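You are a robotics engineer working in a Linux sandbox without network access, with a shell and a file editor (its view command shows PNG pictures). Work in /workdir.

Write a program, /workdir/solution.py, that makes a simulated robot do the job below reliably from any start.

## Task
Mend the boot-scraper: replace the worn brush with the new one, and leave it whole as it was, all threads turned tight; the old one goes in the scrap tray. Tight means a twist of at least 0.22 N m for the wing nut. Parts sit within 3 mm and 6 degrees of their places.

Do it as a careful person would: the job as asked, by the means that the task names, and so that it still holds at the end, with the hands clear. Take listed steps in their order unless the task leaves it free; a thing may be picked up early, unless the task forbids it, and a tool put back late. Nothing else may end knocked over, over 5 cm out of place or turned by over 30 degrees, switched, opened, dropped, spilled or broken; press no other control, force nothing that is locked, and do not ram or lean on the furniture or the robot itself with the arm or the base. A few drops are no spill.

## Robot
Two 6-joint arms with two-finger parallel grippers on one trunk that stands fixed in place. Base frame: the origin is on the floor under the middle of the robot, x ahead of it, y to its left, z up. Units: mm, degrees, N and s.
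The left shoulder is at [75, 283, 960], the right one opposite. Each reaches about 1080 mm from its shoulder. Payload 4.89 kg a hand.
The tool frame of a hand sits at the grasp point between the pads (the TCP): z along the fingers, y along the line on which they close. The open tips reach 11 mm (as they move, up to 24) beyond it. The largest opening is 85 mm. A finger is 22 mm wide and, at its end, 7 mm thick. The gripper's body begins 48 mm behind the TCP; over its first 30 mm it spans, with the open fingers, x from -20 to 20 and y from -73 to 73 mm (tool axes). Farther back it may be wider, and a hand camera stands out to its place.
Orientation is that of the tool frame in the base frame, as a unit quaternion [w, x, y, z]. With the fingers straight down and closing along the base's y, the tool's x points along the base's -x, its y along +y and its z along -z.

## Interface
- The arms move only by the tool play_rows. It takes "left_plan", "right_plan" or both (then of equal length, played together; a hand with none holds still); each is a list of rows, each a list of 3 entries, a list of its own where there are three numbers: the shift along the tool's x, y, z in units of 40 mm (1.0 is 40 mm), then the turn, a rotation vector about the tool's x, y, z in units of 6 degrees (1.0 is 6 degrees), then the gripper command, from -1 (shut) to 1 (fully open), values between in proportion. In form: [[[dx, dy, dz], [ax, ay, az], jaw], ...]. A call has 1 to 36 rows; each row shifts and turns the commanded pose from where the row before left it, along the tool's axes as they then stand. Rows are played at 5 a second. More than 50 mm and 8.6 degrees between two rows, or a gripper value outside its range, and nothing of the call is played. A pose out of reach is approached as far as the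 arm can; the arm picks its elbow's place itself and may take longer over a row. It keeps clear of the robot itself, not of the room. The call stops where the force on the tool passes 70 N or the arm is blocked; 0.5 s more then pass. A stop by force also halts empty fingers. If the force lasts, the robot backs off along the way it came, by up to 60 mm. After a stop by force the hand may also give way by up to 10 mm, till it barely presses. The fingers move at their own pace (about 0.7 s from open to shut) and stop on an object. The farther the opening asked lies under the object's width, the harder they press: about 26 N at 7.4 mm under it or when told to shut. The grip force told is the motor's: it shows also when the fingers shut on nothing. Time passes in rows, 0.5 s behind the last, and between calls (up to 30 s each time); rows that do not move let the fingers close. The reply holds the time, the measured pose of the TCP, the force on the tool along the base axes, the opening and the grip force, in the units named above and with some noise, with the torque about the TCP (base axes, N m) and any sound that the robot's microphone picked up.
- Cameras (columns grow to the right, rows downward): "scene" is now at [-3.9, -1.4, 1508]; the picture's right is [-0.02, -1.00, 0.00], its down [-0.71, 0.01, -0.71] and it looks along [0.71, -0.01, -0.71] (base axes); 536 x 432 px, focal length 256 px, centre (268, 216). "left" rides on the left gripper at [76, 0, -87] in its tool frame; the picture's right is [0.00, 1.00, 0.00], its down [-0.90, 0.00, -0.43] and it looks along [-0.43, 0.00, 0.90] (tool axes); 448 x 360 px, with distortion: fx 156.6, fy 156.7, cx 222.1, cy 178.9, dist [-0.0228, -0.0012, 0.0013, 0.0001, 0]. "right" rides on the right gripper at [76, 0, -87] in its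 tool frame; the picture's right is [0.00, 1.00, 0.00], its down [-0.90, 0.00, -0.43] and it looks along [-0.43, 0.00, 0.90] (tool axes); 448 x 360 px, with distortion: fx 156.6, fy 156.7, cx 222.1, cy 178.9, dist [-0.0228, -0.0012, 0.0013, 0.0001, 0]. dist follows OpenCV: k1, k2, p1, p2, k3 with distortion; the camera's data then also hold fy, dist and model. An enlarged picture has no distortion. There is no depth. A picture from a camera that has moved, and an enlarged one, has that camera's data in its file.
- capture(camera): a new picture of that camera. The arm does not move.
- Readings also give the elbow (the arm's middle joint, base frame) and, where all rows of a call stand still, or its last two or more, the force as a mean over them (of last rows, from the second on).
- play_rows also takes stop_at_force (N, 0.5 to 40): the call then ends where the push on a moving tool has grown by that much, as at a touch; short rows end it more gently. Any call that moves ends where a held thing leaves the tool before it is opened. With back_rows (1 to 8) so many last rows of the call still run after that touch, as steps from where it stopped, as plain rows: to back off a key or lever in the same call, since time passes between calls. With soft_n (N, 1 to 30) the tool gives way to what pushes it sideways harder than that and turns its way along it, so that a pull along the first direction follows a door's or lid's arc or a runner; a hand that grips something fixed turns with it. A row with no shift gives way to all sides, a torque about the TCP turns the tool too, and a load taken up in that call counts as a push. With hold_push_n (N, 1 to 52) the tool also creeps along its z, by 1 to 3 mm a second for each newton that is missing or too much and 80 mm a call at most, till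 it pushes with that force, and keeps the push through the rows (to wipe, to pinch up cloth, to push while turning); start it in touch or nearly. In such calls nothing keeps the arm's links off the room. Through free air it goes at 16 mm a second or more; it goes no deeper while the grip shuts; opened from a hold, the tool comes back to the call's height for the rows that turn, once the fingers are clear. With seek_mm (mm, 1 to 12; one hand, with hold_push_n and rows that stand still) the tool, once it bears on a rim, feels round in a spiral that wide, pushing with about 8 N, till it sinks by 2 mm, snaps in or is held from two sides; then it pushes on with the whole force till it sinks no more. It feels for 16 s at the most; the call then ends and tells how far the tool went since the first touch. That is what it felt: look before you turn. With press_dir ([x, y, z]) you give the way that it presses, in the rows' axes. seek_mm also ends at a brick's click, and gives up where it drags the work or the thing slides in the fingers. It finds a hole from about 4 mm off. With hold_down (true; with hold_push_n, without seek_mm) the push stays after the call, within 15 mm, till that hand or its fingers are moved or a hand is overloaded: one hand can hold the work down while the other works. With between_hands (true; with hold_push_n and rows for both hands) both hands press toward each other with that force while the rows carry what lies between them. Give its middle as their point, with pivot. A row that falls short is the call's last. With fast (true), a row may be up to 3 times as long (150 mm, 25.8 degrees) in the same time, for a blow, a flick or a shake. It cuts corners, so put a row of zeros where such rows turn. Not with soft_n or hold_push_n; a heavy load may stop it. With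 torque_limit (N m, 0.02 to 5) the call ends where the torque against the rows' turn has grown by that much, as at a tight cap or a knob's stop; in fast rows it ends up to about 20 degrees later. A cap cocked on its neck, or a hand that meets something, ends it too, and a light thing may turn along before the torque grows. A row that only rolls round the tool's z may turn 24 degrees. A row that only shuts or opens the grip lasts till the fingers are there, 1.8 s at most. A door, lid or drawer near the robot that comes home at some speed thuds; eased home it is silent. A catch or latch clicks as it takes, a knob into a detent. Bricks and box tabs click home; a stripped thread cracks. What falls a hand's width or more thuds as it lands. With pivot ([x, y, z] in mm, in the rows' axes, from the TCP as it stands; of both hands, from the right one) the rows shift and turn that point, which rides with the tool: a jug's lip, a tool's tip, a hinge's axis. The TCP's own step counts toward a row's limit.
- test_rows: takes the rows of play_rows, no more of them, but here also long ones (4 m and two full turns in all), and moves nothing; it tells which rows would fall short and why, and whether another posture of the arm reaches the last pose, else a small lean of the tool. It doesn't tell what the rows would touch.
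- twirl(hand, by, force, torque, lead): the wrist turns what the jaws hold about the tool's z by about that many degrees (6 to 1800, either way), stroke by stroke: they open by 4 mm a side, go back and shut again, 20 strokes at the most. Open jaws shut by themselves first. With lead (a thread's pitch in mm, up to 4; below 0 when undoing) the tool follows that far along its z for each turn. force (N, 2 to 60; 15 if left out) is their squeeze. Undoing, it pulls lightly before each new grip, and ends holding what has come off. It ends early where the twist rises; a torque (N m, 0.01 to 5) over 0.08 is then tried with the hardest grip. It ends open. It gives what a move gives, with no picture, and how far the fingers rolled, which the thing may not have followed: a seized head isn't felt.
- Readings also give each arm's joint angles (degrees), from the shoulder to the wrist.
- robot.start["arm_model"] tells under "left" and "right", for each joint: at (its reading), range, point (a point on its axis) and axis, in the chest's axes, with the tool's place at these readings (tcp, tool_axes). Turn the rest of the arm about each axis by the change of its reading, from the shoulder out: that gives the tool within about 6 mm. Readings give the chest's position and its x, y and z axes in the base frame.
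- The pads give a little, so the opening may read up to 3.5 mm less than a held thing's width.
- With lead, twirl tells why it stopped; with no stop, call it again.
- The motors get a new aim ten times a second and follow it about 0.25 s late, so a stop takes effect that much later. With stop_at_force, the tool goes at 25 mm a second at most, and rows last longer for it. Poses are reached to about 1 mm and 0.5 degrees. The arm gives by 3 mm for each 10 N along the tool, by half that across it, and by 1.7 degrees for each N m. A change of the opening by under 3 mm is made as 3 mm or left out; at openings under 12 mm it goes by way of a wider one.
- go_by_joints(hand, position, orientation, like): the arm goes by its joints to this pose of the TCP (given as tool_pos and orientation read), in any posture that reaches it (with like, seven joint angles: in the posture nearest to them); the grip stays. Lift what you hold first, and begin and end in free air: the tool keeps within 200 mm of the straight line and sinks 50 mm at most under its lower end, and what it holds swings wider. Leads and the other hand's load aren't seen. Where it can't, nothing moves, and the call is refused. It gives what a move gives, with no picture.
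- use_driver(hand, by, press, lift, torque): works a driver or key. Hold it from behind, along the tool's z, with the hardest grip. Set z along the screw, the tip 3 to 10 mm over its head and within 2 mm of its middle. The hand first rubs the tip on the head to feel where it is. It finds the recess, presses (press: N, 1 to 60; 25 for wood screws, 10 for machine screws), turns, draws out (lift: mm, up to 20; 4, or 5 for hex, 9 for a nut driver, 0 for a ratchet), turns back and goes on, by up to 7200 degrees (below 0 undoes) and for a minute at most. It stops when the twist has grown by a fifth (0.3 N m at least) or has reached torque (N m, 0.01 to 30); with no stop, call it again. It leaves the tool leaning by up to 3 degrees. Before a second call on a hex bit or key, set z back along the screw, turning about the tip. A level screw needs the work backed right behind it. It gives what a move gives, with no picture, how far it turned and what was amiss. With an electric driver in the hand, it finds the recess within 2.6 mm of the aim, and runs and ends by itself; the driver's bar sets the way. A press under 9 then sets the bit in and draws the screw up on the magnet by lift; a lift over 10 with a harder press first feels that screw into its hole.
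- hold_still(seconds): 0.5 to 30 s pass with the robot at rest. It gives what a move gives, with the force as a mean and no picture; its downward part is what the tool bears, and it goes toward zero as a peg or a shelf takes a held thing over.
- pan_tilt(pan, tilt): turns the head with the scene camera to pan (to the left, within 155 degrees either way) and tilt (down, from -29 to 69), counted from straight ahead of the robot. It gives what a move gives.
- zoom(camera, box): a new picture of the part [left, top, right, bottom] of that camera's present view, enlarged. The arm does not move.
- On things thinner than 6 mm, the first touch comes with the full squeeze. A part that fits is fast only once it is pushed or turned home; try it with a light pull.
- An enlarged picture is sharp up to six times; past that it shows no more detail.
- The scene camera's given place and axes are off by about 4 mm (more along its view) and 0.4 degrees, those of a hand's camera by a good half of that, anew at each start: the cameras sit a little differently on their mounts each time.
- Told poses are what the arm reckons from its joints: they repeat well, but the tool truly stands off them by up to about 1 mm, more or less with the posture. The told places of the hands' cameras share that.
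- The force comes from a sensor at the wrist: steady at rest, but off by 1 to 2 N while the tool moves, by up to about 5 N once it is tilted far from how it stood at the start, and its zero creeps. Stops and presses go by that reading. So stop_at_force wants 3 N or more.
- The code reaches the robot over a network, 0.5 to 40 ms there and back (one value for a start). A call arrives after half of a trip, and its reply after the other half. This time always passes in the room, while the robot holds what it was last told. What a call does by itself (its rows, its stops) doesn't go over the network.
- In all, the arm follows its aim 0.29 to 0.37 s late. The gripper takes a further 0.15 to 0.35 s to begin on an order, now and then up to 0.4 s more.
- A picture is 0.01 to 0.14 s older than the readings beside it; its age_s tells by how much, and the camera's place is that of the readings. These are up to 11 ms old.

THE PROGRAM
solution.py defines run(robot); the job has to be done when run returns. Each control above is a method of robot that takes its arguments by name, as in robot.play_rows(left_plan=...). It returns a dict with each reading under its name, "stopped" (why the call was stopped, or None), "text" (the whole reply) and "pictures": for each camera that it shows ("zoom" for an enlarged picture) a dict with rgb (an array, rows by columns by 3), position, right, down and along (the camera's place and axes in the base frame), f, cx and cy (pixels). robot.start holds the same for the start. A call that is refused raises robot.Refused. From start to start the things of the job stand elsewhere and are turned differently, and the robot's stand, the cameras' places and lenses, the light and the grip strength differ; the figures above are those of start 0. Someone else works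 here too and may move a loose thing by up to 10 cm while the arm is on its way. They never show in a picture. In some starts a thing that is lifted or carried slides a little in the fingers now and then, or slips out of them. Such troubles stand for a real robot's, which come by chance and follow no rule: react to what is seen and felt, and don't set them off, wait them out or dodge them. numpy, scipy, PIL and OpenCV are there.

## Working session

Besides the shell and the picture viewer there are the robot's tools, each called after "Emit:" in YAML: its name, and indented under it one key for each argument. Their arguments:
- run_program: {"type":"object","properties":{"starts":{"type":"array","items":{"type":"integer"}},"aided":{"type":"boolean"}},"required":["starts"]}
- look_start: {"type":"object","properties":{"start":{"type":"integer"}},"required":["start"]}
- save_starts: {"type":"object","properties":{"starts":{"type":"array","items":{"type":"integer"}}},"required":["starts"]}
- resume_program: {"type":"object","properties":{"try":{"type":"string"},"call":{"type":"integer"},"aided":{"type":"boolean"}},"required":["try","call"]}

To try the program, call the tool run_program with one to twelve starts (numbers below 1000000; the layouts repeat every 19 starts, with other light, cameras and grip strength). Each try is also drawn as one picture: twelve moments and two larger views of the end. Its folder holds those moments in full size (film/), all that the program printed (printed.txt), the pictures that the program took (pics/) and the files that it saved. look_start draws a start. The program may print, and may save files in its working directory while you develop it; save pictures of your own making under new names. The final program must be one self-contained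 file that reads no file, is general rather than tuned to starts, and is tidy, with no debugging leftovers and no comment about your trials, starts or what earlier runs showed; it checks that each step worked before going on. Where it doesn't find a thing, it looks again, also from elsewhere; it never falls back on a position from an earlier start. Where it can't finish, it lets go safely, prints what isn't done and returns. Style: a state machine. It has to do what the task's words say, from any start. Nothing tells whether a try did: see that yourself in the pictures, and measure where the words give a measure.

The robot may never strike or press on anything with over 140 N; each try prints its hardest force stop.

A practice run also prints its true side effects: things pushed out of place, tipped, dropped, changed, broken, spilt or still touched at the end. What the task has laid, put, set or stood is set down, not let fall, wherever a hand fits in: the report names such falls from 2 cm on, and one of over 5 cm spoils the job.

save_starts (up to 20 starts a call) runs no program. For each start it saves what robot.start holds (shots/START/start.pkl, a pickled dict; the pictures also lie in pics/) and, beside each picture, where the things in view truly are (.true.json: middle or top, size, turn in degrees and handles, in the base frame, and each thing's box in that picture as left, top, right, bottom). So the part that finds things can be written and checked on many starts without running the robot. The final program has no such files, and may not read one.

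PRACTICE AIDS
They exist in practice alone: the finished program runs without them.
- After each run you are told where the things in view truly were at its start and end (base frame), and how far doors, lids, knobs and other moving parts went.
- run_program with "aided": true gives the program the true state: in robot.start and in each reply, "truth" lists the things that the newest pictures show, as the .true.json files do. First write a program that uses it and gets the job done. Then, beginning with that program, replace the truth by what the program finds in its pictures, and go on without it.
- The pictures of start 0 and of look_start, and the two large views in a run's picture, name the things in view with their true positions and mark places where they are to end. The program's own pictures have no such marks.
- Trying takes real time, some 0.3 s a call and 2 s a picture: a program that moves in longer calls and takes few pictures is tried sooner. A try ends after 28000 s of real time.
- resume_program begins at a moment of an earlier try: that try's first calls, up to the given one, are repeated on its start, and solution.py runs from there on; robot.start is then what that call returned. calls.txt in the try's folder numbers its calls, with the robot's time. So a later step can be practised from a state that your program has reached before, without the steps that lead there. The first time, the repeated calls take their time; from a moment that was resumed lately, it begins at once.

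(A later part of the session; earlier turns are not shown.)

```bash
cd /workdir && cat src/c_view.py src/d_colour.py
```

```text
# ---------------------------------------------------------------- pictures

class View:
    """A picture with its camera. `mount` corrects the camera's told pose, in the camera's axes."""

    def __init__(self, picture, bench, mount=None, blockers=()):
        self.rgb = np.asarray(picture["rgb"], np.float32)
        self.told = np.eye(4)
        axes = np.array([picture["right"], picture["down"], picture["along"]], float).T
        self.told[:3, :3] = Rotation.from_matrix(axes).as_matrix()
        self.told[:3, 3] = np.subtract(picture["position"], (0, 0, bench))
        self.mount = np.zeros(6) if mount is None else mount
        self.focal = np.array([picture["f"], picture.get("fy") or picture["f"]], float)
        self.centre = np.array([picture["cx"], picture["cy"]], float) - 0.5
        self.dist = picture.get("dist")
        self.size = np.array(self.rgb.shape[1::-1])
        self.blockers = list(blockers)
        self.smooth = cv2.GaussianBlur(np.sqrt(self.rgb + 8), (0, 0), 0.8)

    def camera(self, mount=None):
        return self.told @ nudge(self.mount if mount is None else mount)

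    def eye(self):
        return self.camera()[:3, 3]

    def pixels(self, points, mount=None):
        local = apply(inverse(self.camera(mount)), points)
        flat = local[..., :2] / np.maximum(local[..., 2:], 1.0)
        if self.dist is not None:
            k1, k2, p1, p2, k3 = self.dist
            x, y = flat[..., 0].clip(-2.5, 2.5), flat[..., 1].clip(-2.5, 2.5)
            r2 = np.minimum(x * x + y * y, 6.0)
            gain = 1 + r2 * (k1 + r2 * (k2 + r2 * k3))
            flat = np.stack([x * gain + 2 * p1 * x * y + p2 * (r2 + 2 * x * x),
                             y * gain + 2 * p2 * x * y + p1 * (r2 + 2 * y * y)], -1)
        return flat * self.focal + self.centre

    def sees(self, points, margin=4):
        """Which points lie in the picture and behind none of the blockers."""
        pixels = self.pixels(points)
        inside = ((pixels > margin) & (pixels < self.size - 1 - margin)).all(-1)
        return inside & ~hidden(points, self.eye(), self.blockers)

    def scale(self, point):
        """Pixels per mm at a point."""
        return self.focal[0] / max(apply(inverse(self.camera()), point)[2], 1.0)

    def box_round(self, points, margin):
        """The zoom box that shows the points with a margin (mm) round them."""
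        pixels = self.pixels(points).clip(0, self.size)
        low, high = pixels.min(0), pixels.max(0)
        span = high - low + 2 * margin * self.scale(np.mean(points, axis=0))
        half = self.size * np.clip((span / self.size).max(), 1 / 6, 1) / 2
        middle = np.clip((low + high) / 2, half, self.size - half)
        return [int(round(value)) for value in (*(middle - half), *(middle + half))]


def sample(image, pixels, border=cv2.BORDER_REPLICATE):
    """The image's values at an array of pixels."""
    flat = pixels.reshape(-1, 2).astype(np.float32)
    padded = np.vstack([flat, np.zeros((-len(flat) % 512, 2), np.float32)]).reshape(-1, 512, 2)
    values = cv2.remap(image, padded, None, cv2.INTER_LINEAR, borderMode=border)
    return values.reshape(-1, *image.shape[2:])[:len(flat)].reshape(pixels.shape[:-1] + image.shape[2:])


# ---------------------------------------------------------------- measuring by edges

def visible_edges(shape, at, view):
    """The shape's edge samples that the view shows, with their normals in the picture."""
    points, tangents, surfaces = shape.edges[:, :3], shape.edges[:, 3:6], shape.edges[:, 6:]
    eye = apply(inverse(at), view.eye())
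    across = np.cross(eye - points, tangents)
    outline = np.abs((across * surfaces).sum(1)) > 0.99 * np.linalg.norm(across, axis=1)
    along = view.pixels(apply(at, points + 0.1 * tangents)) - view.pixels(apply(at, points))
    length = np.linalg.norm(along, axis=1)
    keep = (outline | ~surfaces.any(1)) & (length > 0.03 * view.scale(at[:3, 3]))
    keep &= ~hidden(points, eye, shape.solids) & view.sees(apply(at, points))
    along = along[keep] / length[keep, None]
    return points[keep], np.stack([-along[:, 1], along[:, 0]], 1)


def nearest_edges(view, pixels, normals, reach):
    """For each pixel the offset of the likeliest edge along its normal, and how clear that is (0 to 1)."""
    offsets = np.arange(-np.ceil(reach) - 1, np.ceil(reach) + 1.01, 0.5)
    tangents = np.stack([normals[:, 1], -normals[:, 0]], 1)
    line = pixels[:, None] + offsets[:, None] * normals[:, None]
    colours = sum(sample(view.smooth, line + side * tangents[:, None]) for side in (-1.2, 0, 1.2)) / 3
    contrast = np.linalg.norm(colours[:, 2:] - colours[:, :-2], axis=2)
    offsets, left, middle, right = offsets[2:-2], contrast[:, :-2], contrast[:, 1:-1], contrast[:, 2:]
    clearness = (middle ** 2 / (middle ** 2 + 0.5 ** 2)) * ((middle >= left) & (middle > right))
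    merit = clearness * np.sqrt(middle) * np.exp(-1.5 * (offsets / reach) ** 2)
    pick = np.arange(len(pixels)), merit.argmax(1)
    bend = np.minimum(left[pick] - 2 * middle[pick] + right[pick], -1e-6)
    between = np.clip(0.5 * (left[pick] - right[pick]) / bend, -0.5, 0.5)
    return offsets[pick[1]] + 0.5 * between, clearness[pick]


def fit_edges(shape, start, views, spread, axes=None, reaches=(2.0, 1.2, 0.8, 0.5, 0.4), mount_spread=()):
    """Moves the shape until its edges lie on those in the views.

    `spread` tells how far it may stray from `start` along and about the `axes` (a pose; by default
    the base's axes at the shape); `reaches` are the search widths (mm) of the passes. With
    `mount_spread`, the views' shared mount correction is fitted as well.
    Returns the pose and the share of the edges that were matched.
    """
    axes = pose(start[:3, 3]) if axes is None else axes
    local = inverse(axes) @ start
    spreads = np.concatenate([spread, mount_spread]).clip(1e-4)
    state = np.concatenate([np.zeros(6), views[0].mount])[:len(spreads)]
    matched = 0.0
    for reach in reaches:
        at, found = axes @ nudge(state) @ local, []
        for view in views:
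            points, normals = visible_edges(shape, at, view)
            if len(points) >= 12:
                pixels, width = view.pixels(apply(at, points)), max(reach * view.scale(at[:3, 3]), 1.6)
                offsets, clearness = nearest_edges(view, pixels, normals, width)
                found.append((view, points, normals, pixels + offsets[:, None] * normals, clearness, width))
        if not found:
            return start, 0.0

        def misses(values):
            trial, mount = axes @ nudge(values) @ local, values[6:] if len(mount_spread) else None
            return np.concatenate([((view.pixels(apply(trial, points), mount) - goals) * normals).sum(1) / width
                                   for view, points, normals, goals, _, width in found])

        clearness = np.concatenate([entry[4] for entry in found])
        miss = misses(state)
        slopes = np.stack([(misses(state + 0.01 * unit) - miss) / 0.01 for unit in np.eye(len(state))], 1)
        step = np.zeros(len(state))
        for cut in (1.0, 0.7, 0.5, 0.4, 0.3, 0.3):
            weights = clearness / (1 + ((miss + slopes @ step) / cut) ** 2) ** 2
            step = -np.linalg.solve(slopes.T @ (slopes * weights[:, None]) + np.diag(spreads ** -2.0),
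                                    slopes.T @ (weights * miss) + state / spreads ** 2)
        state += step
        if len(mount_spread):
            views[0].mount[:] = state[6:]
        matched = float(np.mean(clearness * (np.abs(miss + slopes @ step) < 0.6)))
    return axes @ nudge(state) @ local, matched


def search_edges(shape, start, view, ranges, axes=None):
    """The pose with most edge contrast on a grid round `start`; `ranges` are the grid's half widths."""
    axes = pose(start[:3, 3]) if axes is None else axes
    step = max(shape.spacing / 2, max(ranges[:3]) / 18)
    turn_step = np.degrees(1.5 * step / np.linalg.norm(shape.corners, axis=1).max())
    grids = [np.linspace(-half, half, 2 * int(np.ceil(half / size)) + 1)
             for half, size in zip(ranges, [step] * 3 + [turn_step] * 3)]
    shifts = np.array(list(itertools.product(*grids[:3]))) @ axes[:3, :3].T
    turned = [axes @ pose(turn=turn) @ inverse(axes) @ start for turn in itertools.product(*grids[3:])]
    dx, dy = (cv2.Sobel(view.smooth, cv2.CV_32F, *order, scale=0.125) for order in ((1, 0), (0, 1)))
    tensor = np.stack([(dx * dx).sum(2), (dx * dy).sum(2), (dy * dy).sum(2)], 2)
    tensor /= tensor[..., :1] + tensor[..., 2:] + 0.2
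    tensor = cv2.GaussianBlur(tensor, (0, 0), max(0.35 * step * view.scale(start[:3, 3]), 0.5))
    scores = np.zeros((len(turned), len(shifts)))
    for row, at in zip(scores, turned):
        points, normals = visible_edges(shape, at, view)
        if len(points) >= 12:
            every = max(1, len(points) // 90)
            points, (nx, ny) = points[::every], normals[::every].T
            values = sample(tensor, view.pixels(apply(at, points) + shifts[:, None]), cv2.BORDER_CONSTANT)
            across = values[..., 0] * nx * nx + 2 * values[..., 1] * nx * ny + values[..., 2] * ny * ny
            row[:] = (2 * across - values[..., 0] - values[..., 2]).mean(1)
    turn, shift = np.unravel_index(scores.argmax(), scores.shape)
    return shifted(turned[turn], *shifts[shift])


def measure(shape, start, view, ranges, axes=None):
    """Searches for the shape near `start` and fits it; returns the pose and the matched share."""
    best = search_edges(shape, start, view, ranges, axes)
    step = max(shape.spacing / 2, max(ranges[:3]) / 18)
    reaches = [max(share * step, 0.4) for share in (1.4, 1.0, 0.6, 0.4, 0.3)]
    return fit_edges(shape, best, [view], np.minimum(ranges, 3.0), axes, reaches)


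# ---------------------------------------------------------------- finding by colours

# Log red over green, log blue over green and log brightness, each against the bench: middles, spreads.
COLOURS = {
    "bench": ((0.0, 0.0, -0.1), (0.09, 0.11, 0.45)),
    "wood": ((0.48, -0.26, 0.05), (0.13, 0.14, 0.38)),
    "straw": ((0.54, -0.62, -0.55), (0.13, 0.22, 0.6)),
    "brown": ((0.66, -0.3, -0.85), (0.14, 0.16, 0.35)),
    "red": ((1.05, 0.1, -0.8), (0.25, 0.2, 0.55)),
    "dark": ((0.24, 0.08, -1.25), (0.17, 0.18, 0.55)),
    "white": ((0.2, 0.14, 0.5), (0.13, 0.13, 0.4)),
}
MIXTURES = {"brass": ("wood", "straw", "brown"), "worn": ("dark", "brown")}
UNSEEN = 0.25


class Plan:
    """A view laid out as a map of the bench round a place, with each cell's likely colour."""

    def __init__(self, view, middle, halves, cell):
        self.view, self.cell = view, cell
        lines = [centre + np.arange(-half, half + 1e-6, cell) for centre, half in zip(middle, halves)]
        self.grid = np.stack(np.meshgrid(*lines, [0.0], indexing="ij"), -1)[:, :, 0]
        self.layers = {}
        logs = np.log(cv2.GaussianBlur(view.rgb, (0, 0), max(0.6, 0.3 * cell * view.scale((*middle, 0)))) + 6)
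        tones = np.stack([logs[..., 0] - logs[..., 1], logs[..., 2] - logs[..., 1], logs[..., 1]], -1)
        found = sample(tones, view.pixels(self.grid))[self.seen(0.0)]
        green = found[(found[:, 0] < -0.03) & (found[:, 1] < -0.03) & (found[:, 2] > 3.7)]
        tones -= np.median(green, axis=0) if len(green) > 20 else (-0.2, -0.2, 4.7)
        odds = {name: np.exp(-0.5 * (((tones - mean) / spread) ** 2).sum(-1)).astype(np.float32)
                for name, (mean, spread) in COLOURS.items()}
        total = sum(odds.values()) + 0.004
        self.shares = {name: value / total for name, value in odds.items()}

    def seen(self, height):
        return self.view.sees((self.grid + (0, 0, height)).reshape(-1, 3), 1).reshape(self.grid.shape[:2])

    def layer(self, colour, height):
        """How likely each cell is to show the colour, at a height."""
        if (colour, height) not in self.layers:
            share = sum(self.shares[name] for name in MIXTURES.get(colour, [colour]))
            values = sample(share, self.view.pixels(self.grid + (0, 0, height)))
            self.layers[colour, height] = np.where(self.seen(height), values, UNSEEN).astype(np.float32)
        return self.layers[colour, height]

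    def find(self, shape, yaws, avoid=()):
        """The upright pose at which the shape's patches show their colours best, and how well (0 to 1)."""
        eye = self.view.eye() - self.grid.mean((0, 1))
        reach = int(max(np.linalg.norm(points[:, :2], axis=1).max() for _, points in shape.patches) / self.cell) + 1
        allowed = np.ones(self.grid.shape[:2], bool)
        for other in avoid:
            allowed &= np.linalg.norm(self.grid[..., :2] - other[:2, 3], axis=-1) > 25
        best = (None, 0.0)
        for yaw in yaws:
            turn, logs = upright((0, 0, 0), yaw), []
            for colour, points in shape.patches:
                shown = points[~hidden(points + (0, 0, 0.2), apply(turn.T, eye), shape.solids)]
                shown = points if colour != "bench" and len(shown) < 4 else shown
                if len(shown):
                    kernel = np.zeros((2 * reach + 1, 2 * reach + 1), np.float32)
                    cells = np.rint(apply(turn, shown)[:, :2] / self.cell).astype(int) + reach
                    np.add.at(kernel, tuple(cells.T), 1 / len(shown))
                    mean = cv2.filter2D(self.layer(colour, points[0, 2]), -1, kernel, borderType=cv2.BORDER_CONSTANT)
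                    logs.append(np.log(mean.clip(0.02)))
            scores = np.exp(np.mean(logs, axis=0)) * allowed
            peak = np.unravel_index(scores.argmax(), scores.shape)
            if scores[peak] > best[1]:
                best = (upright(self.grid[peak], yaw), float(scores[peak]))
        return best

    def clearance(self):
        """For each cell how far it is to the nearest thing that is not bare bench."""
        bare = ndimage.median_filter(self.layer("bench", 0.0), 3) > 0.4
        return ndimage.distance_transform_edt(np.pad(bare, 1))[1:-1, 1:-1] * self.cell
```

```bash
cd /workdir && cat src/e_arm.py src/f_things.py src/g_sight.py
```

```text
# ---------------------------------------------------------------- the arms

OPEN = 85.0
ARM_LENGTH, WRIST_OFFSET, WRIST_LINK, HAND_LENGTH = 817.0, 134.0, 100.0, 242.0
WRIST_TURN = 165.0          # either way from the arm's plane
TRAVEL_HEIGHT = 150.0       # of an empty hand over the scraper


class Arm:
    """One arm with its gripper and camera."""

    def __init__(self, robot, side):
        self.robot, self.side = robot, side
        self.sign = 1 if side == "left" else -1
        self.shoulder = np.add(robot.start["chest position"], robot.start["arm_model"][side]["point"][0])
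        self.reading = robot.start
        self.opening = OPEN
        self.bench = BENCH_HEIGHT
        self.mount = np.zeros(6)
        self.calibrated = False
        self.resting = False
        self.held = None
        self.lens = View(robot.start["pictures"][side], self.bench, self.mount)
        self.lens.told = inverse(self.tool) @ self.lens.told

    def read(self, name):
        return np.array(self.reading[f"{self.side}_{name}"], float)

    @property
    def tool(self):
        tool = pose(self.read("tool_pos") - (0, 0, self.bench))
        tool[:3, :3] = Rotation.from_quat(np.roll(self.read("orientation"), -1)).as_matrix()
        return tool

    @property
    def width(self):
        return float(self.read("grip_width"))

    # reach

    def wrist(self, tool):
        """The wrist as seen from the shoulder, and the bearing of the arm's plane."""
        wrist = apply(tool, (0, 0, -HAND_LENGTH)) + (0, 0, self.bench) - self.shoulder
        aside = np.arcsin(min(WRIST_OFFSET / np.hypot(*wrist[:2]), 1.0))
        return wrist, np.degrees(np.arctan2(wrist[1], wrist[0]) + self.sign * aside)

    def spare_reach(self, tool):
        wrist, bearing = self.wrist(tool)
        outward, normal, _ = upright((0, 0, 0), bearing)[:3, :3].T
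        link = np.cross(tool[:3, 2], normal)
        forearm_end = wrist - WRIST_LINK * link / np.linalg.norm(link)
        return ARM_LENGTH - np.hypot(forearm_end @ outward, forearm_end[2])

    def within_reach(self, tool):
        """The pose, drawn toward the shoulder as far as needed."""
        while self.spare_reach(tool) < 6:
            wrist = self.wrist(tool)[0]
            tool = shifted(tool, *(-3 * wrist[:2] / np.hypot(*wrist[:2])))
        return tool

    def twist(self, tool):
        """How far the hand is turned from the arm's plane."""
        return wrap(yaw_of(tool @ DOWN) - self.wrist(tool)[1])

    # rows

    def row(self, shift=(0, 0, 0), turn=(0, 0, 0)):
        return [[float(mm) / 40 for mm in shift], [float(angle) / 6 for angle in turn], 2 * self.opening / OPEN - 1]

    def rows_to(self, goal, step=40.0):
        """Rows along a straight line; the hand turns the way that its wrist allows."""
        ends = []
        for tool in (self.tool, goal):
            yaw = self.wrist(tool)[1] + self.twist(tool)
            ends.append(np.array([*tool[:3, 3], *turn_of(upright((0, 0, 0), -yaw) @ tool @ DOWN), yaw]))
        change = ends[1] - ends[0]
        needed = max(np.linalg.norm(change[:3]) / step, (np.linalg.norm(change[3:6]) + abs(change[6])) / 8, 1)
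        way = [upright(point[:3], point[6]) @ pose(turn=point[3:6]) @ DOWN
               for point in np.linspace(*ends, int(np.ceil(needed)) + 1)]
        return [self.row(move[:3, 3], turn_of(move)) for move in (inverse(a) @ b for a, b in zip(way, way[1:]))]

    def roll_rows(self, angle, step=22.5, pitch=0.0):
        """Rows that roll the hand; a positive angle drives a right-hand thread in."""
        count = int(np.ceil(abs(angle) / step - 1e-6))
        return [self.row((0, 0, pitch * angle / 360 / count), (0, 0, angle / count)) for _ in range(count)]

    def play(self, rows, **options):
        """Plays rows; tells whether the stop asked for in the options ended them."""
        self.resting = False
        for first in range(0, len(rows), 36):
            try:
                self.reading = self.robot.play_rows(**{f"{self.side}_plan": rows[first:first + 36]}, **options)
            except self.robot.Refused as refusal:
                raise Trouble(f"a move was refused: {refusal}")
            stopped = self.reading["stopped"]
            if self.held and (self.width < 6 or "left the tool" in (stopped or "")):
                raise Trouble(f"the {self.held.name} left the fingers")
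            if stopped and not options:
                raise Trouble(f"the {self.side} arm was stopped: {stopped}")
            if stopped:
                return True
        return False

    # moves

    def move(self, goal, step=40.0):
        self.play(self.rows_to(goal, step))
        if np.linalg.norm(self.tool[:3, 3] - goal[:3, 3]) > 10:
            raise Trouble(f"the {self.side} hand did not get to its goal")

    def settle(self, goal):
        """Moves to the goal and takes out what the joints' friction leaves."""
        for _ in range(5):
            self.move(goal, 20)
            if distance(self.tool, goal) < 0.35 and angle_between(self.tool, goal) < 0.2:
                return

    def feel(self, goal, force, step=1.0):
        """Moves slowly toward the goal; tells whether it met that force on the way."""
        return self.play(self.rows_to(goal, step), stop_at_force=force)

    def safe_height(self):
        """The height of the tool at which the hand and its load pass over the scraper."""
        if not self.held:
            return TRAVEL_HEIGHT
        lowest = apply(self.tool @ self.held.in_hand, self.held.shape.corners)[:, 2].min()
        return max(self.tool[2, 3] - lowest + STUD_TOP + 8, TRAVEL_HEIGHT - 10)

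    def rise(self):
        if self.tool[2, 3] < self.safe_height() - 3:
            self.move(at_height(self.tool, self.safe_height()), 25)

    def travel(self, goal):
        """Goes to the goal, over the top of the work unless it is close by."""
        if distance(self.tool, goal) > 25 or angle_between(self.tool, goal) > 20:
            self.rise()
            if goal[2, 3] < self.safe_height() - 3:
                self.move(at_height(goal, self.safe_height()))
        self.move(goal, 30 if self.held else 40)

    def grip(self, opening):
        if opening != self.opening:
            self.opening = opening
            self.play([self.row()])

    def shut_on(self, width, name):
        self.grip(0.0)
        if abs(self.width - width) > 4:
            raise Trouble(f"the fingers did not get the {name}")

    def torque(self):
        """The torque about the tool's z, as a mean of some readings at rest."""
        values = []
        for _ in range(3):
            self.play([self.row()] * 2)
            values.append(self.read("ft_torque") @ self.tool[:3, 2])
        return float(np.mean(values))

    # camera

    def look(self, points=None, margin=0.0, past_load=True):
        """A picture: the whole view, or enlarged round the points."""
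        if points is None:
            picture = self.robot.capture(camera=self.side)["pictures"][self.side]
        else:
            box = self.lens.box_round(apply(inverse(self.tool), points), margin)
            picture = self.robot.zoom(camera=self.side, box=box)["pictures"]["zoom"]
        blockers = placed(gripper_solids(self.width), self.tool)
        if self.held and past_load:
            blockers += placed(self.held.shape.solids, self.tool @ self.held.in_hand)
        return View(picture, self.bench, self.mount, blockers)

    def aimed_at(self, tool, point, ahead, aside=(0, 0)):
        """The pose shifted so that the camera has the point that far ahead of it, then by `aside`."""
        camera = (tool @ self.lens.camera())[:2, 3]
        backward = tool[:2, 0] / np.hypot(*tool[:2, 0])
        return self.within_reach(shifted(tool, *(point[:2] + ahead * backward + aside[:2] - camera)))


# ---------------------------------------------------------------- the things of the job

@dataclass(frozen=True)
class Kind:
    """How a kind of part is taken."""
    width: float            # between the pads
    opening: float          # of the fingers round it
    grip_height: float      # of the tool over its foot
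    grip_yaws: tuple
    hover: float            # of the tool over the grip, for a look
    leans: tuple            # of the tool, to gain reach


NUT = Kind(40.0, 58.0, 25.0, (90, -90), 35.0, (0,))
BLOCK = Kind(54.0, 70.0, 58.0, (0,), 70.0, (0, -10, 10, -16, 16))
BRUSH = Kind(54.0, 66.0, 25.0, (0, 180), 130.0, (0, 10, 15, 20, 25, 30))
HUB_WIDTH, HUB_OPENING, HUB_GRIP_HEIGHT = 16.0, 52.0, 26.5


class Thing:
    """Something on the bench. `period` is the turn after which it looks the same."""

    def __init__(self, name, shape, period):
        self.name, self.shape, self.period = name, shape, period
        self.at = None
        self.measured = False

    def corners(self):
        return apply(self.at, self.shape.corners)


class Part(Thing):
    """A part of the scraper. `seat` is its place in the scraper's axes; `stud` is +1, -1 or 0 for both.

    `where` is one of "seat", "thread", "hand", "bench" and "tray".
    """

    def __init__(self, name, kind, shape, arm, stud, height, where="seat"):
        super().__init__(name, shape, 360 // len(kind.grip_yaws))
        self.kind, self.arm, self.stud, self.where = kind, arm, stud, where
        self.seat = upright((0, stud * STUD_OFFSET, height), -90 * (stud or 1))
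        self.in_hand = None


# ---------------------------------------------------------------- seeing where things are

COLOUR_MATCH = 0.4
EDGE_MATCH = 0.4
STUD = stud_shape()


class Workplace:
    """The arms, the things, and the ways of finding out where the things are."""

    def __init__(self, robot):
        self.robot = robot
        self.arms = left, right = Arm(robot, "left"), Arm(robot, "right")
        self.scraper = Thing("boot-scraper", scraper_shape(), 360)
        self.tray = Thing("scrap tray", tray_shape(), 180)
        self.worn = Part("worn brush", BRUSH, brush_shape("worn", "worn"), left, 0, PLATE_TOP)
        self.new = Part("new brush", BRUSH, brush_shape("wood", "straw"), right, 0, PLATE_TOP, "bench")
        self.blocks = {arm.sign: Part(f"{arm.side} side brush", BLOCK, block_shape(), arm, arm.sign,
                                      BLOCK_TOP - BLOCK_HEIGHT) for arm in self.arms}
        self.nuts = {arm.sign: Part(f"{arm.side} wing nut", NUT, nut_shape(), arm, arm.sign, BLOCK_TOP)
                     for arm in self.arms}

    def seat(self, part):
        return self.scraper.at @ part.seat

    def stud(self, side):
        return self.scraper.at @ pose((0, side * STUD_OFFSET, STUD_TOP))

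    def note_stud(self, side, at):
        """Shifts the scraper so that this stud stands at the pose."""
        self.scraper.at = shifted(self.scraper.at, *(at[:2, 3] - self.stud(side)[:2, 3]))

    def rest(self, arm):
        """Takes the hand out of the other hand's way and out of the head's view."""
        if not arm.resting:
            middle = 0.0 if self.scraper.at is None else self.scraper.at[1, 3]
            hold = at_height(arm.tool, 0) if arm.held else hand_pose(0)
            arm.travel(shifted(hold, 480 - hold[0, 3], middle + arm.sign * 420 - hold[1, 3], 200 if arm.held else 340))
            arm.resting = True

    # rough places

    def head_plans(self, middle, halves, cell):
        """Maps from the head's camera: as it stands, then turned."""
        corners = np.array([(middle[0] + x * halves[0], middle[1] + y * halves[1], 0)
                            for x in (-1, 1) for y in (-1, 1)])
        for pan in (None, 0, 25, -25):
            for arm in self.arms:
                self.rest(arm)
            if pan is not None:
                self.robot.pan_tilt(pan=pan, tilt=45)
            bench = np.mean([arm.bench for arm in self.arms])
            box = View(self.robot.capture(camera="scene")["pictures"]["scene"], bench).box_round(corners, 30)
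            yield Plan(View(self.robot.zoom(camera="scene", box=box)["pictures"]["zoom"], bench), middle, halves, cell)

    def plans_round(self, thing, arm):
        """Maps of the bench round the thing's last place: from the hand, the head, and the hand elsewhere."""
        middle, cell = thing.at[:2, 3].copy(), min(thing.shape.spacing, 3.0) + 0.5
        half = 150 + np.linalg.norm(thing.shape.corners[:, :2], axis=1).max()

        def from_hand(x, y):
            tool = arm.tool if arm.held else hand_pose(0)
            x = min(middle[0] + x, self.scraper.at[0, 3] + 40) - (140 if arm.held else 0)
            arm.travel(arm.within_reach(shifted(tool, *((x, middle[1] + y, 250) - tool[:3, 3]))))
            return Plan(arm.look(), middle, (half, half), cell)

        yield from_hand(0, 0)
        yield next(self.head_plans(middle, (half, half), cell))
        for y in (140, -140):
            yield from_hand(-40, y)

    def find(self, thing, plan):
        """Takes the thing's rough place from the map, if the map shows it."""
        yaws = np.arange(-60, 61, 3) if thing is self.scraper else np.arange(0, thing.period, 4)
        twins = [part.at for part in (*self.nuts.values(), *self.blocks.values())
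                 if part is not thing and part.where == "bench" and part.measured]
        at, score = plan.find(thing.shape, yaws, twins)
        if score > COLOUR_MATCH:
            thing.at, thing.measured = at, False
        return score > COLOUR_MATCH

    def sight(self, thing, arm, close_look):
        """Measures by `close_look`; where that does not see what it expects, searches for the thing first."""
        if not (thing.measured and close_look()):
            thing.measured = False
            if not any(self.find(thing, plan) and close_look() for plan in self.plans_round(thing, arm)):
                raise Trouble(f"the {thing.name} is not to be seen")
            thing.measured = True

    # close looks

    def look_at(self, thing, arm, tool_for, reach=10.0, turn=6.0, rise=0.0):
        """Measures the thing from the tool pose that `tool_for` gives for its place; tells whether it is there."""
        for _ in range(3):
            arm.travel(arm.within_reach(tool_for()))
            view = arm.look(thing.corners(), reach)
            at, matched = measure(thing.shape, thing.at, view, (reach, reach, rise, 0, 0, turn))
            if matched < EDGE_MATCH:
                return False
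            near = distance(at, thing.at) < 0.7 * reach and angle_between(at, thing.at) < max(0.8 * turn, 4)
            thing.at = at
            if near or turn >= thing.period / 2:
                return True
        return False

    def look_at_stud(self, side, arm, tool):
        """Measures a stud's tip from the robot's side, past what the hand holds."""
        aside = -60 * self.scraper.at[:3, 0]
        arm.travel(arm.aimed_at(tool, self.stud(side)[:3, 3], 45, aside))
        block, tip, reach = self.blocks[side], self.stud(side), 10.0
        if block.where == "seat":
            seat = self.seat(block)
            view = arm.look(apply(seat, block.shape.corners[:8]), reach)
            at, matched = measure(block.shape, seat, view, (reach, reach, 0, 0, 0, 5))
            if matched < EDGE_MATCH:
                return False
            tip, reach = at_height(at, STUD_TOP), 2.5
        tip, matched = measure(STUD, tip, arm.look(apply(tip, STUD.corners), reach), (reach, reach, 0, 0, 0, 0))
        if matched < EDGE_MATCH:
            return False
        self.note_stud(side, tip)
        return True

    def look_at_studs(self, arm, tool):
        """Measures both studs, and with them the scraper's turn."""
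        tips = {}
        for side in (arm.sign, -arm.sign):
            if not self.look_at_stud(side, arm, tool):
                return False
            tips[side] = self.stud(side)[:3, 3]
        line = tips[1] - tips[-1]
        if abs(np.linalg.norm(line) - 2 * STUD_OFFSET) > 2:
            return False
        middle = (tips[1] + tips[-1]) / 2
        self.scraper.at = upright((*middle[:2], 0), np.degrees(np.arctan2(-line[0], line[1])))
        return True

    def look_at_load(self, part):
        """Measures how the part sits between the fingers; tells whether it could."""
        arm = part.arm
        expected = arm.tool @ part.in_hand
        view = arm.look(apply(expected, part.shape.corners), 8, past_load=False)
        roll = 28 if part.kind is NUT and arm.width < NUT.width - 10 else 6 if part.kind is NUT else 0
        for ranges in ((2.5, 0, 2, 0, 2, roll), (14, 0, 12, 0, 20, min(roll, 6))):
            rough = search_edges(part.shape, expected, view, ranges, arm.tool)
            spread = (3, 0.4, 3, 0.5, 3, 0.3 + roll / 3)
            at, matched = fit_edges(part.shape, rough, [view], spread, arm.tool, (2.5, 1.6, 1.0, 0.7, 0.5, 0.4, 0.4))
            if matched > EDGE_MATCH:
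                part.in_hand = inverse(arm.tool) @ at
                return True
        return False

    def calibrate(self, arm):
        """Learns how the camera sits on the hand from views round the side brush, and the bench's height by touch."""
        block, nut = self.blocks[arm.sign], self.nuts[arm.sign]
        arm.grip(OPEN)

        def views_round():
            block.at, views, places = self.seat(block), [], []
            arm.mount[:] = 0
            for yaw, ahead in ((90, 0), (0, 0), (-90, 0), (-90, 45)):
                tool = self.scraper.at @ pose((0, arm.sign * STUD_OFFSET, 0)) @ hand_pose(TRAVEL_HEIGHT + 8, yaw)
                arm.travel(arm.within_reach(tool @ pose((-ahead / 2, -ahead, 0))))
                views.append(arm.look(block.corners()[:8], 12))
                at, matched = measure(block.shape, block.at, views[-1], (14, 14, 0, 0, 0, 4))
                if matched < EDGE_MATCH / 2:
                    return None
                places.append(at)
            block.at = shifted(places[0], *((places[2][:3, 3] - places[0][:3, 3]) / 2))
            arm.mount[:3] = (block.at[:3, 3] - places[0][:3, 3]) @ views[0].told[:3, :3]
            return views if fit(views) else None

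        def fit(views):
            block.at, matched = fit_edges(block.shape, block.at, views, (3, 3, 0, 0, 0, 2), None,
                                          (4, 3, 2, 1.2, 0.8, 0.5, 0.4), (2.5, 2.5, 2.5, 0.25, 0.25, 0.25))
            return matched > EDGE_MATCH

        seen = []
        self.sight(self.scraper, arm, lambda: seen.append(views_round()) or seen[-1])
        views = seen[-1]
        nut.at, matched = measure(nut.shape, at_height(block.at, BLOCK_TOP), views[1], (2, 2, 0, 0, 0, 90))
        if matched < EDGE_MATCH:
            raise Trouble(f"the {nut.name} is not on its side brush")
        self.scraper.at = upright(self.scraper.at[:3, 3], yaw_of(block.at @ inverse(block.seat)))
        self.note_stud(arm.sign, nut.at)
        straddle = min((nut.at @ hand_pose(fingertip_reach(32), yaw) for yaw in (0, 180)),
                       key=lambda tool: abs(arm.twist(tool)))
        arm.travel(at_height(straddle, TRAVEL_HEIGHT + 8))
        arm.grip(32.0)
        arm.move(shifted(straddle, z=12), 15)
        if not arm.feel(shifted(straddle, z=-12), 3):
            raise Trouble(f"the fingers did not touch the {block.name}")
        error = arm.tool[2, 3] - straddle[2, 3]
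        arm.bench += error
        for view in views:
            view.told[2, 3] -= error
        arm.mount[:3] += error * views[0].told[2, :3]
        arm.move(shifted(arm.tool, z=8))
        arm.calibrated = fit(views)
        if not arm.calibrated:
            raise Trouble(f"the {arm.side} camera's views do not agree")
```

```bash
cd /workdir && cat src/h_job.py
```

```text
# ---------------------------------------------------------------- the job

TIGHT = 0.40                # N m; well over the least that counts as tight
TRIES = 6                   # for each step of the agenda
PARKING = {NUT: ((-138, 185), 34.0), BLOCK: ((-138, 75), 42.0)}     # place by the scraper, and room needed


class Job(Workplace):
    """The state machine. Each state is a method that returns the next state."""

    def __init__(self, robot):
        super().__init__(robot)
        nuts, blocks = self.nuts, self.blocks
        self.agenda = [(nuts[1], "bench"), (nuts[-1], "bench"), (blocks[-1], "bench"), (blocks[1], "bench"),
                       (self.worn, "tray"), (self.new, "seat"),
                       (blocks[-1], "seat"), (blocks[1], "seat"), (nuts[1], "seat"), (nuts[-1], "seat")]
        self.troubles = 0

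    @property
    def part(self):
        return self.agenda[0][0]

    @property
    def goal(self):
        return self.agenda[0][1]

    @property
    def arm(self):
        return self.part.arm

    def run(self, state):
        while state:
            try:
                state = state()
            except Trouble as trouble:
                print(f"{state.__name__}: {trouble}")
                self.troubles += 1
                state = self.recover if self.troubles < TRIES else self.give_up

    # ---- states

    def survey(self):
        """Finds the scraper, the tray and the new brush with the head's camera."""
        middle, halves = (800, 0), (400, 800)
        self.find(self.scraper, Plan(View(self.robot.start["pictures"]["scene"], BENCH_HEIGHT), middle, halves, 5))
        missing = [self.scraper, self.tray, self.new]
        for plan in self.head_plans(middle, halves, 5):
            missing = [thing for thing in missing if not self.find(thing, plan)]
            if not missing:
                return self.choose
        print("Not to be found: " + ", ".join(thing.name for thing in missing))
        return self.give_up

    def choose(self):
        """Picks the state that brings the agenda's first part nearer to its goal."""
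        while self.agenda and self.part.where == self.goal:
            self.agenda.pop(0)
            self.troubles = 0
        if not self.agenda:
            return self.finish
        for arm in self.arms:
            if arm is not self.arm:
                self.rest(arm)
        if not self.arm.calibrated:
            return self.learn_camera
        if self.part.where == "hand":
            return self.put_on if self.goal == "seat" else self.lay_down
        if self.part.kind is NUT and self.part.where in ("seat", "thread"):
            return self.reach_nut
        return self.pick_up

    def learn_camera(self):
        self.calibrate(self.arm)
        return self.choose

    def reach_nut(self):
        """Finds a nut on its stud and brings the open fingers down beside it."""
        nut, arm = self.part, self.arm
        arm.grip(HUB_OPENING)
        self.sight(self.scraper, arm, lambda: self.look_at_nut(nut))
        hub = self.hub_grip(nut)
        arm.travel(at_height(hub, arm.tool[2, 3]))
        if arm.feel(hub, 8, 5):
            raise Trouble(f"the fingers met something beside the {nut.name}")
        return self.screw_on if self.goal == "seat" else self.unscrew

    def unscrew(self):
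        nut, arm = self.part, self.arm
        for _ in range(20):
            stroke = self.take_hub(nut)
            arm.play(arm.roll_rows(stroke, pitch=THREAD_PITCH))
            self.note_turn(nut, stroke)
            if not arm.feel(shifted(arm.tool, z=10), 5):
                self.hold(nut, hand_pose(HUB_GRIP_HEIGHT))
                arm.rise()
                return self.choose
        raise Trouble(f"the {nut.name} does not come off")

    def pick_up(self):
        part, arm, kind = self.part, self.arm, self.part.kind
        if self.goal == "tray":
            self.sight_tray()
        arm.grip(OPEN)
        self.sight_part(part)
        grip = self.grip_for(part)
        tool = part.at @ grip
        arm.travel(at_height(tool, arm.tool[2, 3]))
        arm.grip(kind.opening)
        arm.move(at_height(tool, part.corners()[:, 2].max() + 30), 25)
        if arm.feel(tool, 10, 5):
            raise Trouble(f"the fingers met something beside the {part.name}")
        arm.shut_on(kind.width, part.name)
        on_studs = part.where == "seat"
        self.hold(part, grip)
        if on_studs and arm.feel(at_height(arm.tool, arm.safe_height()), 12, 5):
            raise Trouble(f"the {part.name} sticks on the way up")
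        arm.rise()
        return self.choose

    def lay_down(self):
        """Sets the part on the bench or into the tray."""
        part, arm = self.part, self.arm
        self.look_at_load(part)
        place = self.tray_place() if self.goal == "tray" else self.free_place(part)
        tool = place @ inverse(part.in_hand)
        arm.travel(at_height(tool, arm.safe_height()))
        self.look_at_load(part)
        tool = place @ inverse(part.in_hand)
        arm.travel(shifted(tool, z=40 if self.goal == "tray" else 25))
        if arm.feel(shifted(tool, z=6), 5, 4) or not arm.feel(shifted(tool, z=-12), 3):
            raise Trouble(f"the {part.name} did not come down on its place")
        part.at = place
        self.let_go(part, self.goal)
        self.sight_part(part)
        return self.choose

    def put_on(self):
        """Brings the part over its stud or studs."""
        part, arm = self.part, self.arm
        if part.kind is BRUSH:
            self.swing(self.seat(part), 90 * arm.sign)
        yaw = 90 if part.kind is NUT else 90 * arm.sign

        def over_seat():
            seat = self.turned_for(part, self.seat(part) @ upright((0, 0, 0), 90 * (part.kind is NUT)), yaw)
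            return at_height(seat, STUD_TOP) @ inverse(part.in_hand)

        def look():
            tool = at_height(over_seat(), arm.safe_height())
            return self.look_at_stud(part.stud, arm, tool) if part.stud else self.look_at_studs(arm, tool)

        self.sight(self.scraper, arm, look)
        arm.travel(shifted(over_seat(), z=10))
        if not self.look_at_load(part):
            raise Trouble(f"the {part.name} cannot be made out between the fingers")
        arm.settle(shifted(over_seat(), z=4))
        return self.start_thread if part.kind is NUT else self.slide_down

    def slide_down(self):
        """Lowers a brush over the studs' tips, then down to its seat."""
        part, arm = self.part, self.arm
        start = arm.tool
        foot = (start @ part.in_hand)[2, 3]
        if arm.feel(shifted(start, z=STUD_TOP - 9 - foot), 4):
            raise Trouble(f"the {part.name} missed a stud")
        if part.kind is BRUSH and not (self.look_at_load(part) and tilt_of(arm.tool @ part.in_hand) < 2.5):
            raise Trouble(f"one end of the {part.name} missed its stud")
        seated = shifted(start, z=part.seat[2, 3] - foot)
        if arm.feel(shifted(seated, z=6), 10, 4) or not arm.feel(shifted(seated, z=-8), 5):
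            raise Trouble(f"the {part.name} did not come down on its seat")
        self.let_go(part, "seat")
        self.sight_part(part)
        return self.choose

    def start_thread(self):
        """Sets the nut on the stud's tip, turns it under a light push, and pulls to try the thread."""
        nut, arm = self.part, self.arm
        if not arm.feel(shifted(arm.tool, z=-9), 3):
            raise Trouble(f"the {nut.name} missed its stud")
        nut.at = upright(self.stud(nut.stud)[:3, 3], yaw_of(arm.tool @ nut.in_hand))
        arm.play(arm.roll_rows(180, 15), hold_push_n=4)
        if not arm.feel(shifted(arm.tool, z=10), 8):
            raise Trouble(f"the thread did not take the {nut.name}")
        self.note_turn(nut, 180)
        arm.held, nut.where = None, "thread"
        return self.screw_on

    def screw_on(self):
        """Runs the nut down until it bears."""
        nut, arm = self.part, self.arm
        for _ in range(20):
            stroke = self.take_hub(nut)
            before = arm.twist(arm.tool)
            bears = arm.play(arm.roll_rows(stroke, 10, THREAD_PITCH), torque_limit=0.2)
            self.note_turn(nut, before - arm.twist(arm.tool))
            if bears and arm.torque() < -0.1:
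                return self.tighten
        raise Trouble(f"the {nut.name} does not come to bear")

    def tighten(self):
        """Turns on in small steps until the twist is reached, and looks that the nut sits on the side brush."""
        nut, arm = self.part, self.arm
        for _ in range(12):
            twist = -arm.torque()
            if twist >= TIGHT:
                break
            if arm.twist(arm.tool) < -WRIST_TURN + 5:
                self.take_hub(nut)
            angle = float(np.clip((TIGHT + 0.05 - twist) / 0.02, 4, 15))
            arm.play(arm.roll_rows(angle, 4))
        else:
            raise Trouble(f"the {nut.name} does not get tight")
        arm.grip(HUB_OPENING)
        self.sight(self.scraper, arm, lambda: self.look_at_nut(nut))
        if nut.at[2, 3] > BLOCK_TOP + 2.5:
            raise Trouble(f"the {nut.name} stands over its seat")
        nut.where = "seat"
        return self.choose

    def recover(self):
        """Lifts the hand clear, with the part if it still has it, to go on with a fresh look."""
        part, arm = self.part, self.arm
        if self.scraper.at is None or self.tray.at is None or self.new.at is None:
            return self.survey
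        if arm.held and arm.width < 6:
            part.at = upright((*arm.tool[:2, 3], 0), 0)
            arm.held, part.where, part.measured = None, "bench", False
        if not arm.held:
            arm.grip(part.kind.opening)
        arm.feel(at_height(arm.tool, max(arm.safe_height(), arm.tool[2, 3])), 15, 5)
        return self.choose

    def give_up(self):
        """Sets down what is held, takes the hands away and tells what is left."""
        for arm in self.arms:
            try:
                if arm.held:
                    arm.feel(at_height(arm.tool, 20), 4, 3)
                    self.let_go(arm.held, "bench")
                self.rest(arm)
            except Trouble as trouble:
                print(f"give_up: {trouble}")
        print("Not done: " + "; ".join(f"{part.name} to the {goal}" for part, goal in self.agenda))

    def finish(self):
        for arm in self.arms:
            self.rest(arm)
        print("Done: the new brush is in, both wing nuts are tight and the worn brush is in the scrap tray.")

    # ---- helpers of the states

    def hold(self, part, grip):
        part.arm.held, part.where, part.in_hand = part, "hand", inverse(grip)

    def let_go(self, part, where):
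        arm = part.arm
        arm.held, part.where, part.measured = None, where, True
        arm.grip(part.kind.opening)
        arm.move(shifted(arm.tool, z=part.kind.hover), 25)

    def turned_for(self, part, place, yaw):
        """Of the like ways in which the held part can lie at the place, the one that turns the hand nearest to `yaw`."""
        ways = [place @ upright((0, 0, 0), turn) for turn in range(0, 360, part.period)]
        return min(ways, key=lambda way: abs(wrap(yaw_of(way @ inverse(part.in_hand) @ DOWN) - yaw)))

    def grip_for(self, part):
        """The tool in the part's axes: as upright as the arm's reach allows, here and over the part's seat."""
        arm, kind, best = part.arm, part.kind, (-np.inf, None)
        lift = STUD_TOP + 8
        yaws = sorted(kind.grip_yaws, key=lambda yaw: abs(wrap(yaw_of(part.at) + yaw - 20 * arm.sign)))
        for lean, yaw in itertools.product(kind.leans, yaws):
            grip = hand_pose(kind.grip_height, yaw, lean)
            places = [at_height(part.at, lift)]
            if self.goal == "seat" and kind is not NUT:
                seat = at_height(self.seat(part), lift)
                places.append(seat if kind is BLOCK else seat @ upright((0, 0, 0), 90 + 90 * arm.sign - yaw))
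            spare = min(arm.spare_reach(place @ grip) for place in places)
            if abs(arm.twist(part.at @ grip)) < WRIST_TURN and spare > best[0]:
                best = (spare, grip)
                if spare > 10:
                    break
        return best[1] if best[1] is not None else hand_pose(kind.grip_height, yaws[0])

    def swing(self, place, yaw):
        """Turns a held brush for the place, well in front of whatever stands behind the scraper."""
        part, arm = self.part, self.arm
        tool = at_height(self.turned_for(part, place, yaw) @ inverse(part.in_hand), arm.safe_height())
        if angle_between(tool, arm.tool) > 15:
            arm.travel(shifted(arm.tool, x=min(self.scraper.at[0, 3] - 60 - arm.tool[0, 3], 0)))
            arm.move(shifted(tool, *(arm.tool[:2, 3] - tool[:2, 3])))

    def sight_part(self, part):
        """Measures a part that lies on the bench, in the tray or on its seat."""
        arm = part.arm

        def look():
            return self.look_at(part, arm, lambda: shifted(part.at @ self.grip_for(part), z=part.kind.hover))

        def look_on_seat():
            part.at = self.seat(part)
            if part.kind is BRUSH:
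                seen = self.look_at_studs(arm, hand_pose(TRAVEL_HEIGHT, 90 * arm.sign))
                part.at = self.seat(part)
                return seen
            if not look():
                return False
            self.note_stud(part.stud, part.at)
            return True

        if part.where == "seat":
            self.sight(self.scraper, arm, look_on_seat)
        elif part.where == "bench":
            self.sight(part, arm, look)

    def sight_tray(self):
        tray, arm = self.tray, self.arm
        self.sight(tray, arm, lambda: self.look_at(
            tray, arm, lambda: pose(tray.at[:3, 3]) @ hand_pose(230), reach=14))

    def tray_place(self):
        """Where the worn brush is to lie; the tray is measured again from beside it."""
        part, arm, tray = self.part, self.arm, self.tray

        def place():
            return self.turned_for(part, at_height(tray.at, TRAY_FLOOR), 0)

        def beside():
            tool = at_height(place() @ inverse(part.in_hand), arm.safe_height() + 10)
            return shifted(tool, x=-50, y=-110)

        arm.travel(shifted(arm.tool, *(beside()[:2, 3] - arm.tool[:2, 3])))
        self.swing(place(), 0)
        self.sight(tray, arm, lambda: self.look_at(tray, arm, beside, reach=14))
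        return place()

    def free_place(self, part):
        """The bare place nearest to the part's usual one in front of the scraper."""
        arm = part.arm
        (x, y), room = PARKING[part.kind]
        wish = apply(self.scraper.at, (x, y * part.stud, 0))
        centre = (part.shape.corners.min(0) + part.shape.corners.max(0)) / 2 * (1, 1, 0)
        turned = upright((0, 0, 0), yaw_of(arm.tool @ part.in_hand))
        wish += apply(turned, centre)
        for aside in (70, 130, 0):
            arm.travel(arm.aimed_at(arm.tool, wish, 20, (aside, 0)))
            plan = Plan(arm.look(), wish[:2], (150, 200), 2.5)
            cells = plan.grid[plan.clearance() >= room]
            if len(cells):
                cell = cells[np.linalg.norm(cells - wish, axis=1).argmin()]
                return pose(cell) @ turned @ pose(-centre)
        raise Trouble(f"there is no bare place for the {part.name}")

    def look_at_nut(self, nut):
        """Measures a nut on its stud, by way of the side brush under it."""
        arm, block = nut.arm, self.blocks[nut.stud]
        block.at = self.seat(block)
        tool = arm.tool if distance(arm.tool, block.at) < 20 else pose(block.at[:3, 3]) @ hand_pose(0)
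        if not self.look_at(block, arm, lambda: shifted(tool, *(at_height(block.at, 160)[:3, 3] - tool[:3, 3]))):
            return False
        start = at_height(block.at, BLOCK_TOP + 3)
        view = arm.look(apply(start, nut.shape.corners), 10)
        nut.at, matched = measure(nut.shape, start, view, (2.5, 2.5, 3.5, 0, 0, 90))
        if matched > EDGE_MATCH:
            self.note_stud(nut.stud, nut.at)
        return matched > EDGE_MATCH

    def hub_grip(self, nut):
        """The tool across the nut's hub, turned so that the wrist has most of a half turn to give."""
        way = 1 if self.goal == "seat" else -1
        tools = [nut.at @ hand_pose(HUB_GRIP_HEIGHT, yaw) for yaw in (0, 180)]
        return max((tool for tool in tools if abs(nut.arm.twist(tool)) <= WRIST_TURN),
                   key=lambda tool: way * nut.arm.twist(tool))

    def take_hub(self, nut):
        """Opens, turns back and grips the nut's hub; returns the stroke that the wrist then has to give."""
        arm, hub = nut.arm, self.hub_grip(nut)
        arm.grip(HUB_OPENING)
        back = arm.twist(arm.tool) - arm.twist(hub)
        arm.play(arm.rows_to(hub @ pose(turn=(0, 0, -back))) + arm.roll_rows(back))
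        arm.shut_on(HUB_WIDTH, nut.name)
        way = 1 if self.goal == "seat" else -1
        return way * min(180, WRIST_TURN + way * arm.twist(hub))

    def note_turn(self, nut, angle):
        height = max(nut.at[2, 3] - THREAD_PITCH * angle / 360, BLOCK_TOP)
        nut.at = at_height(nut.at @ upright((0, 0, 0), -angle), height)


def run(robot):
    job = Job(robot)
    job.run(job.survey)
```

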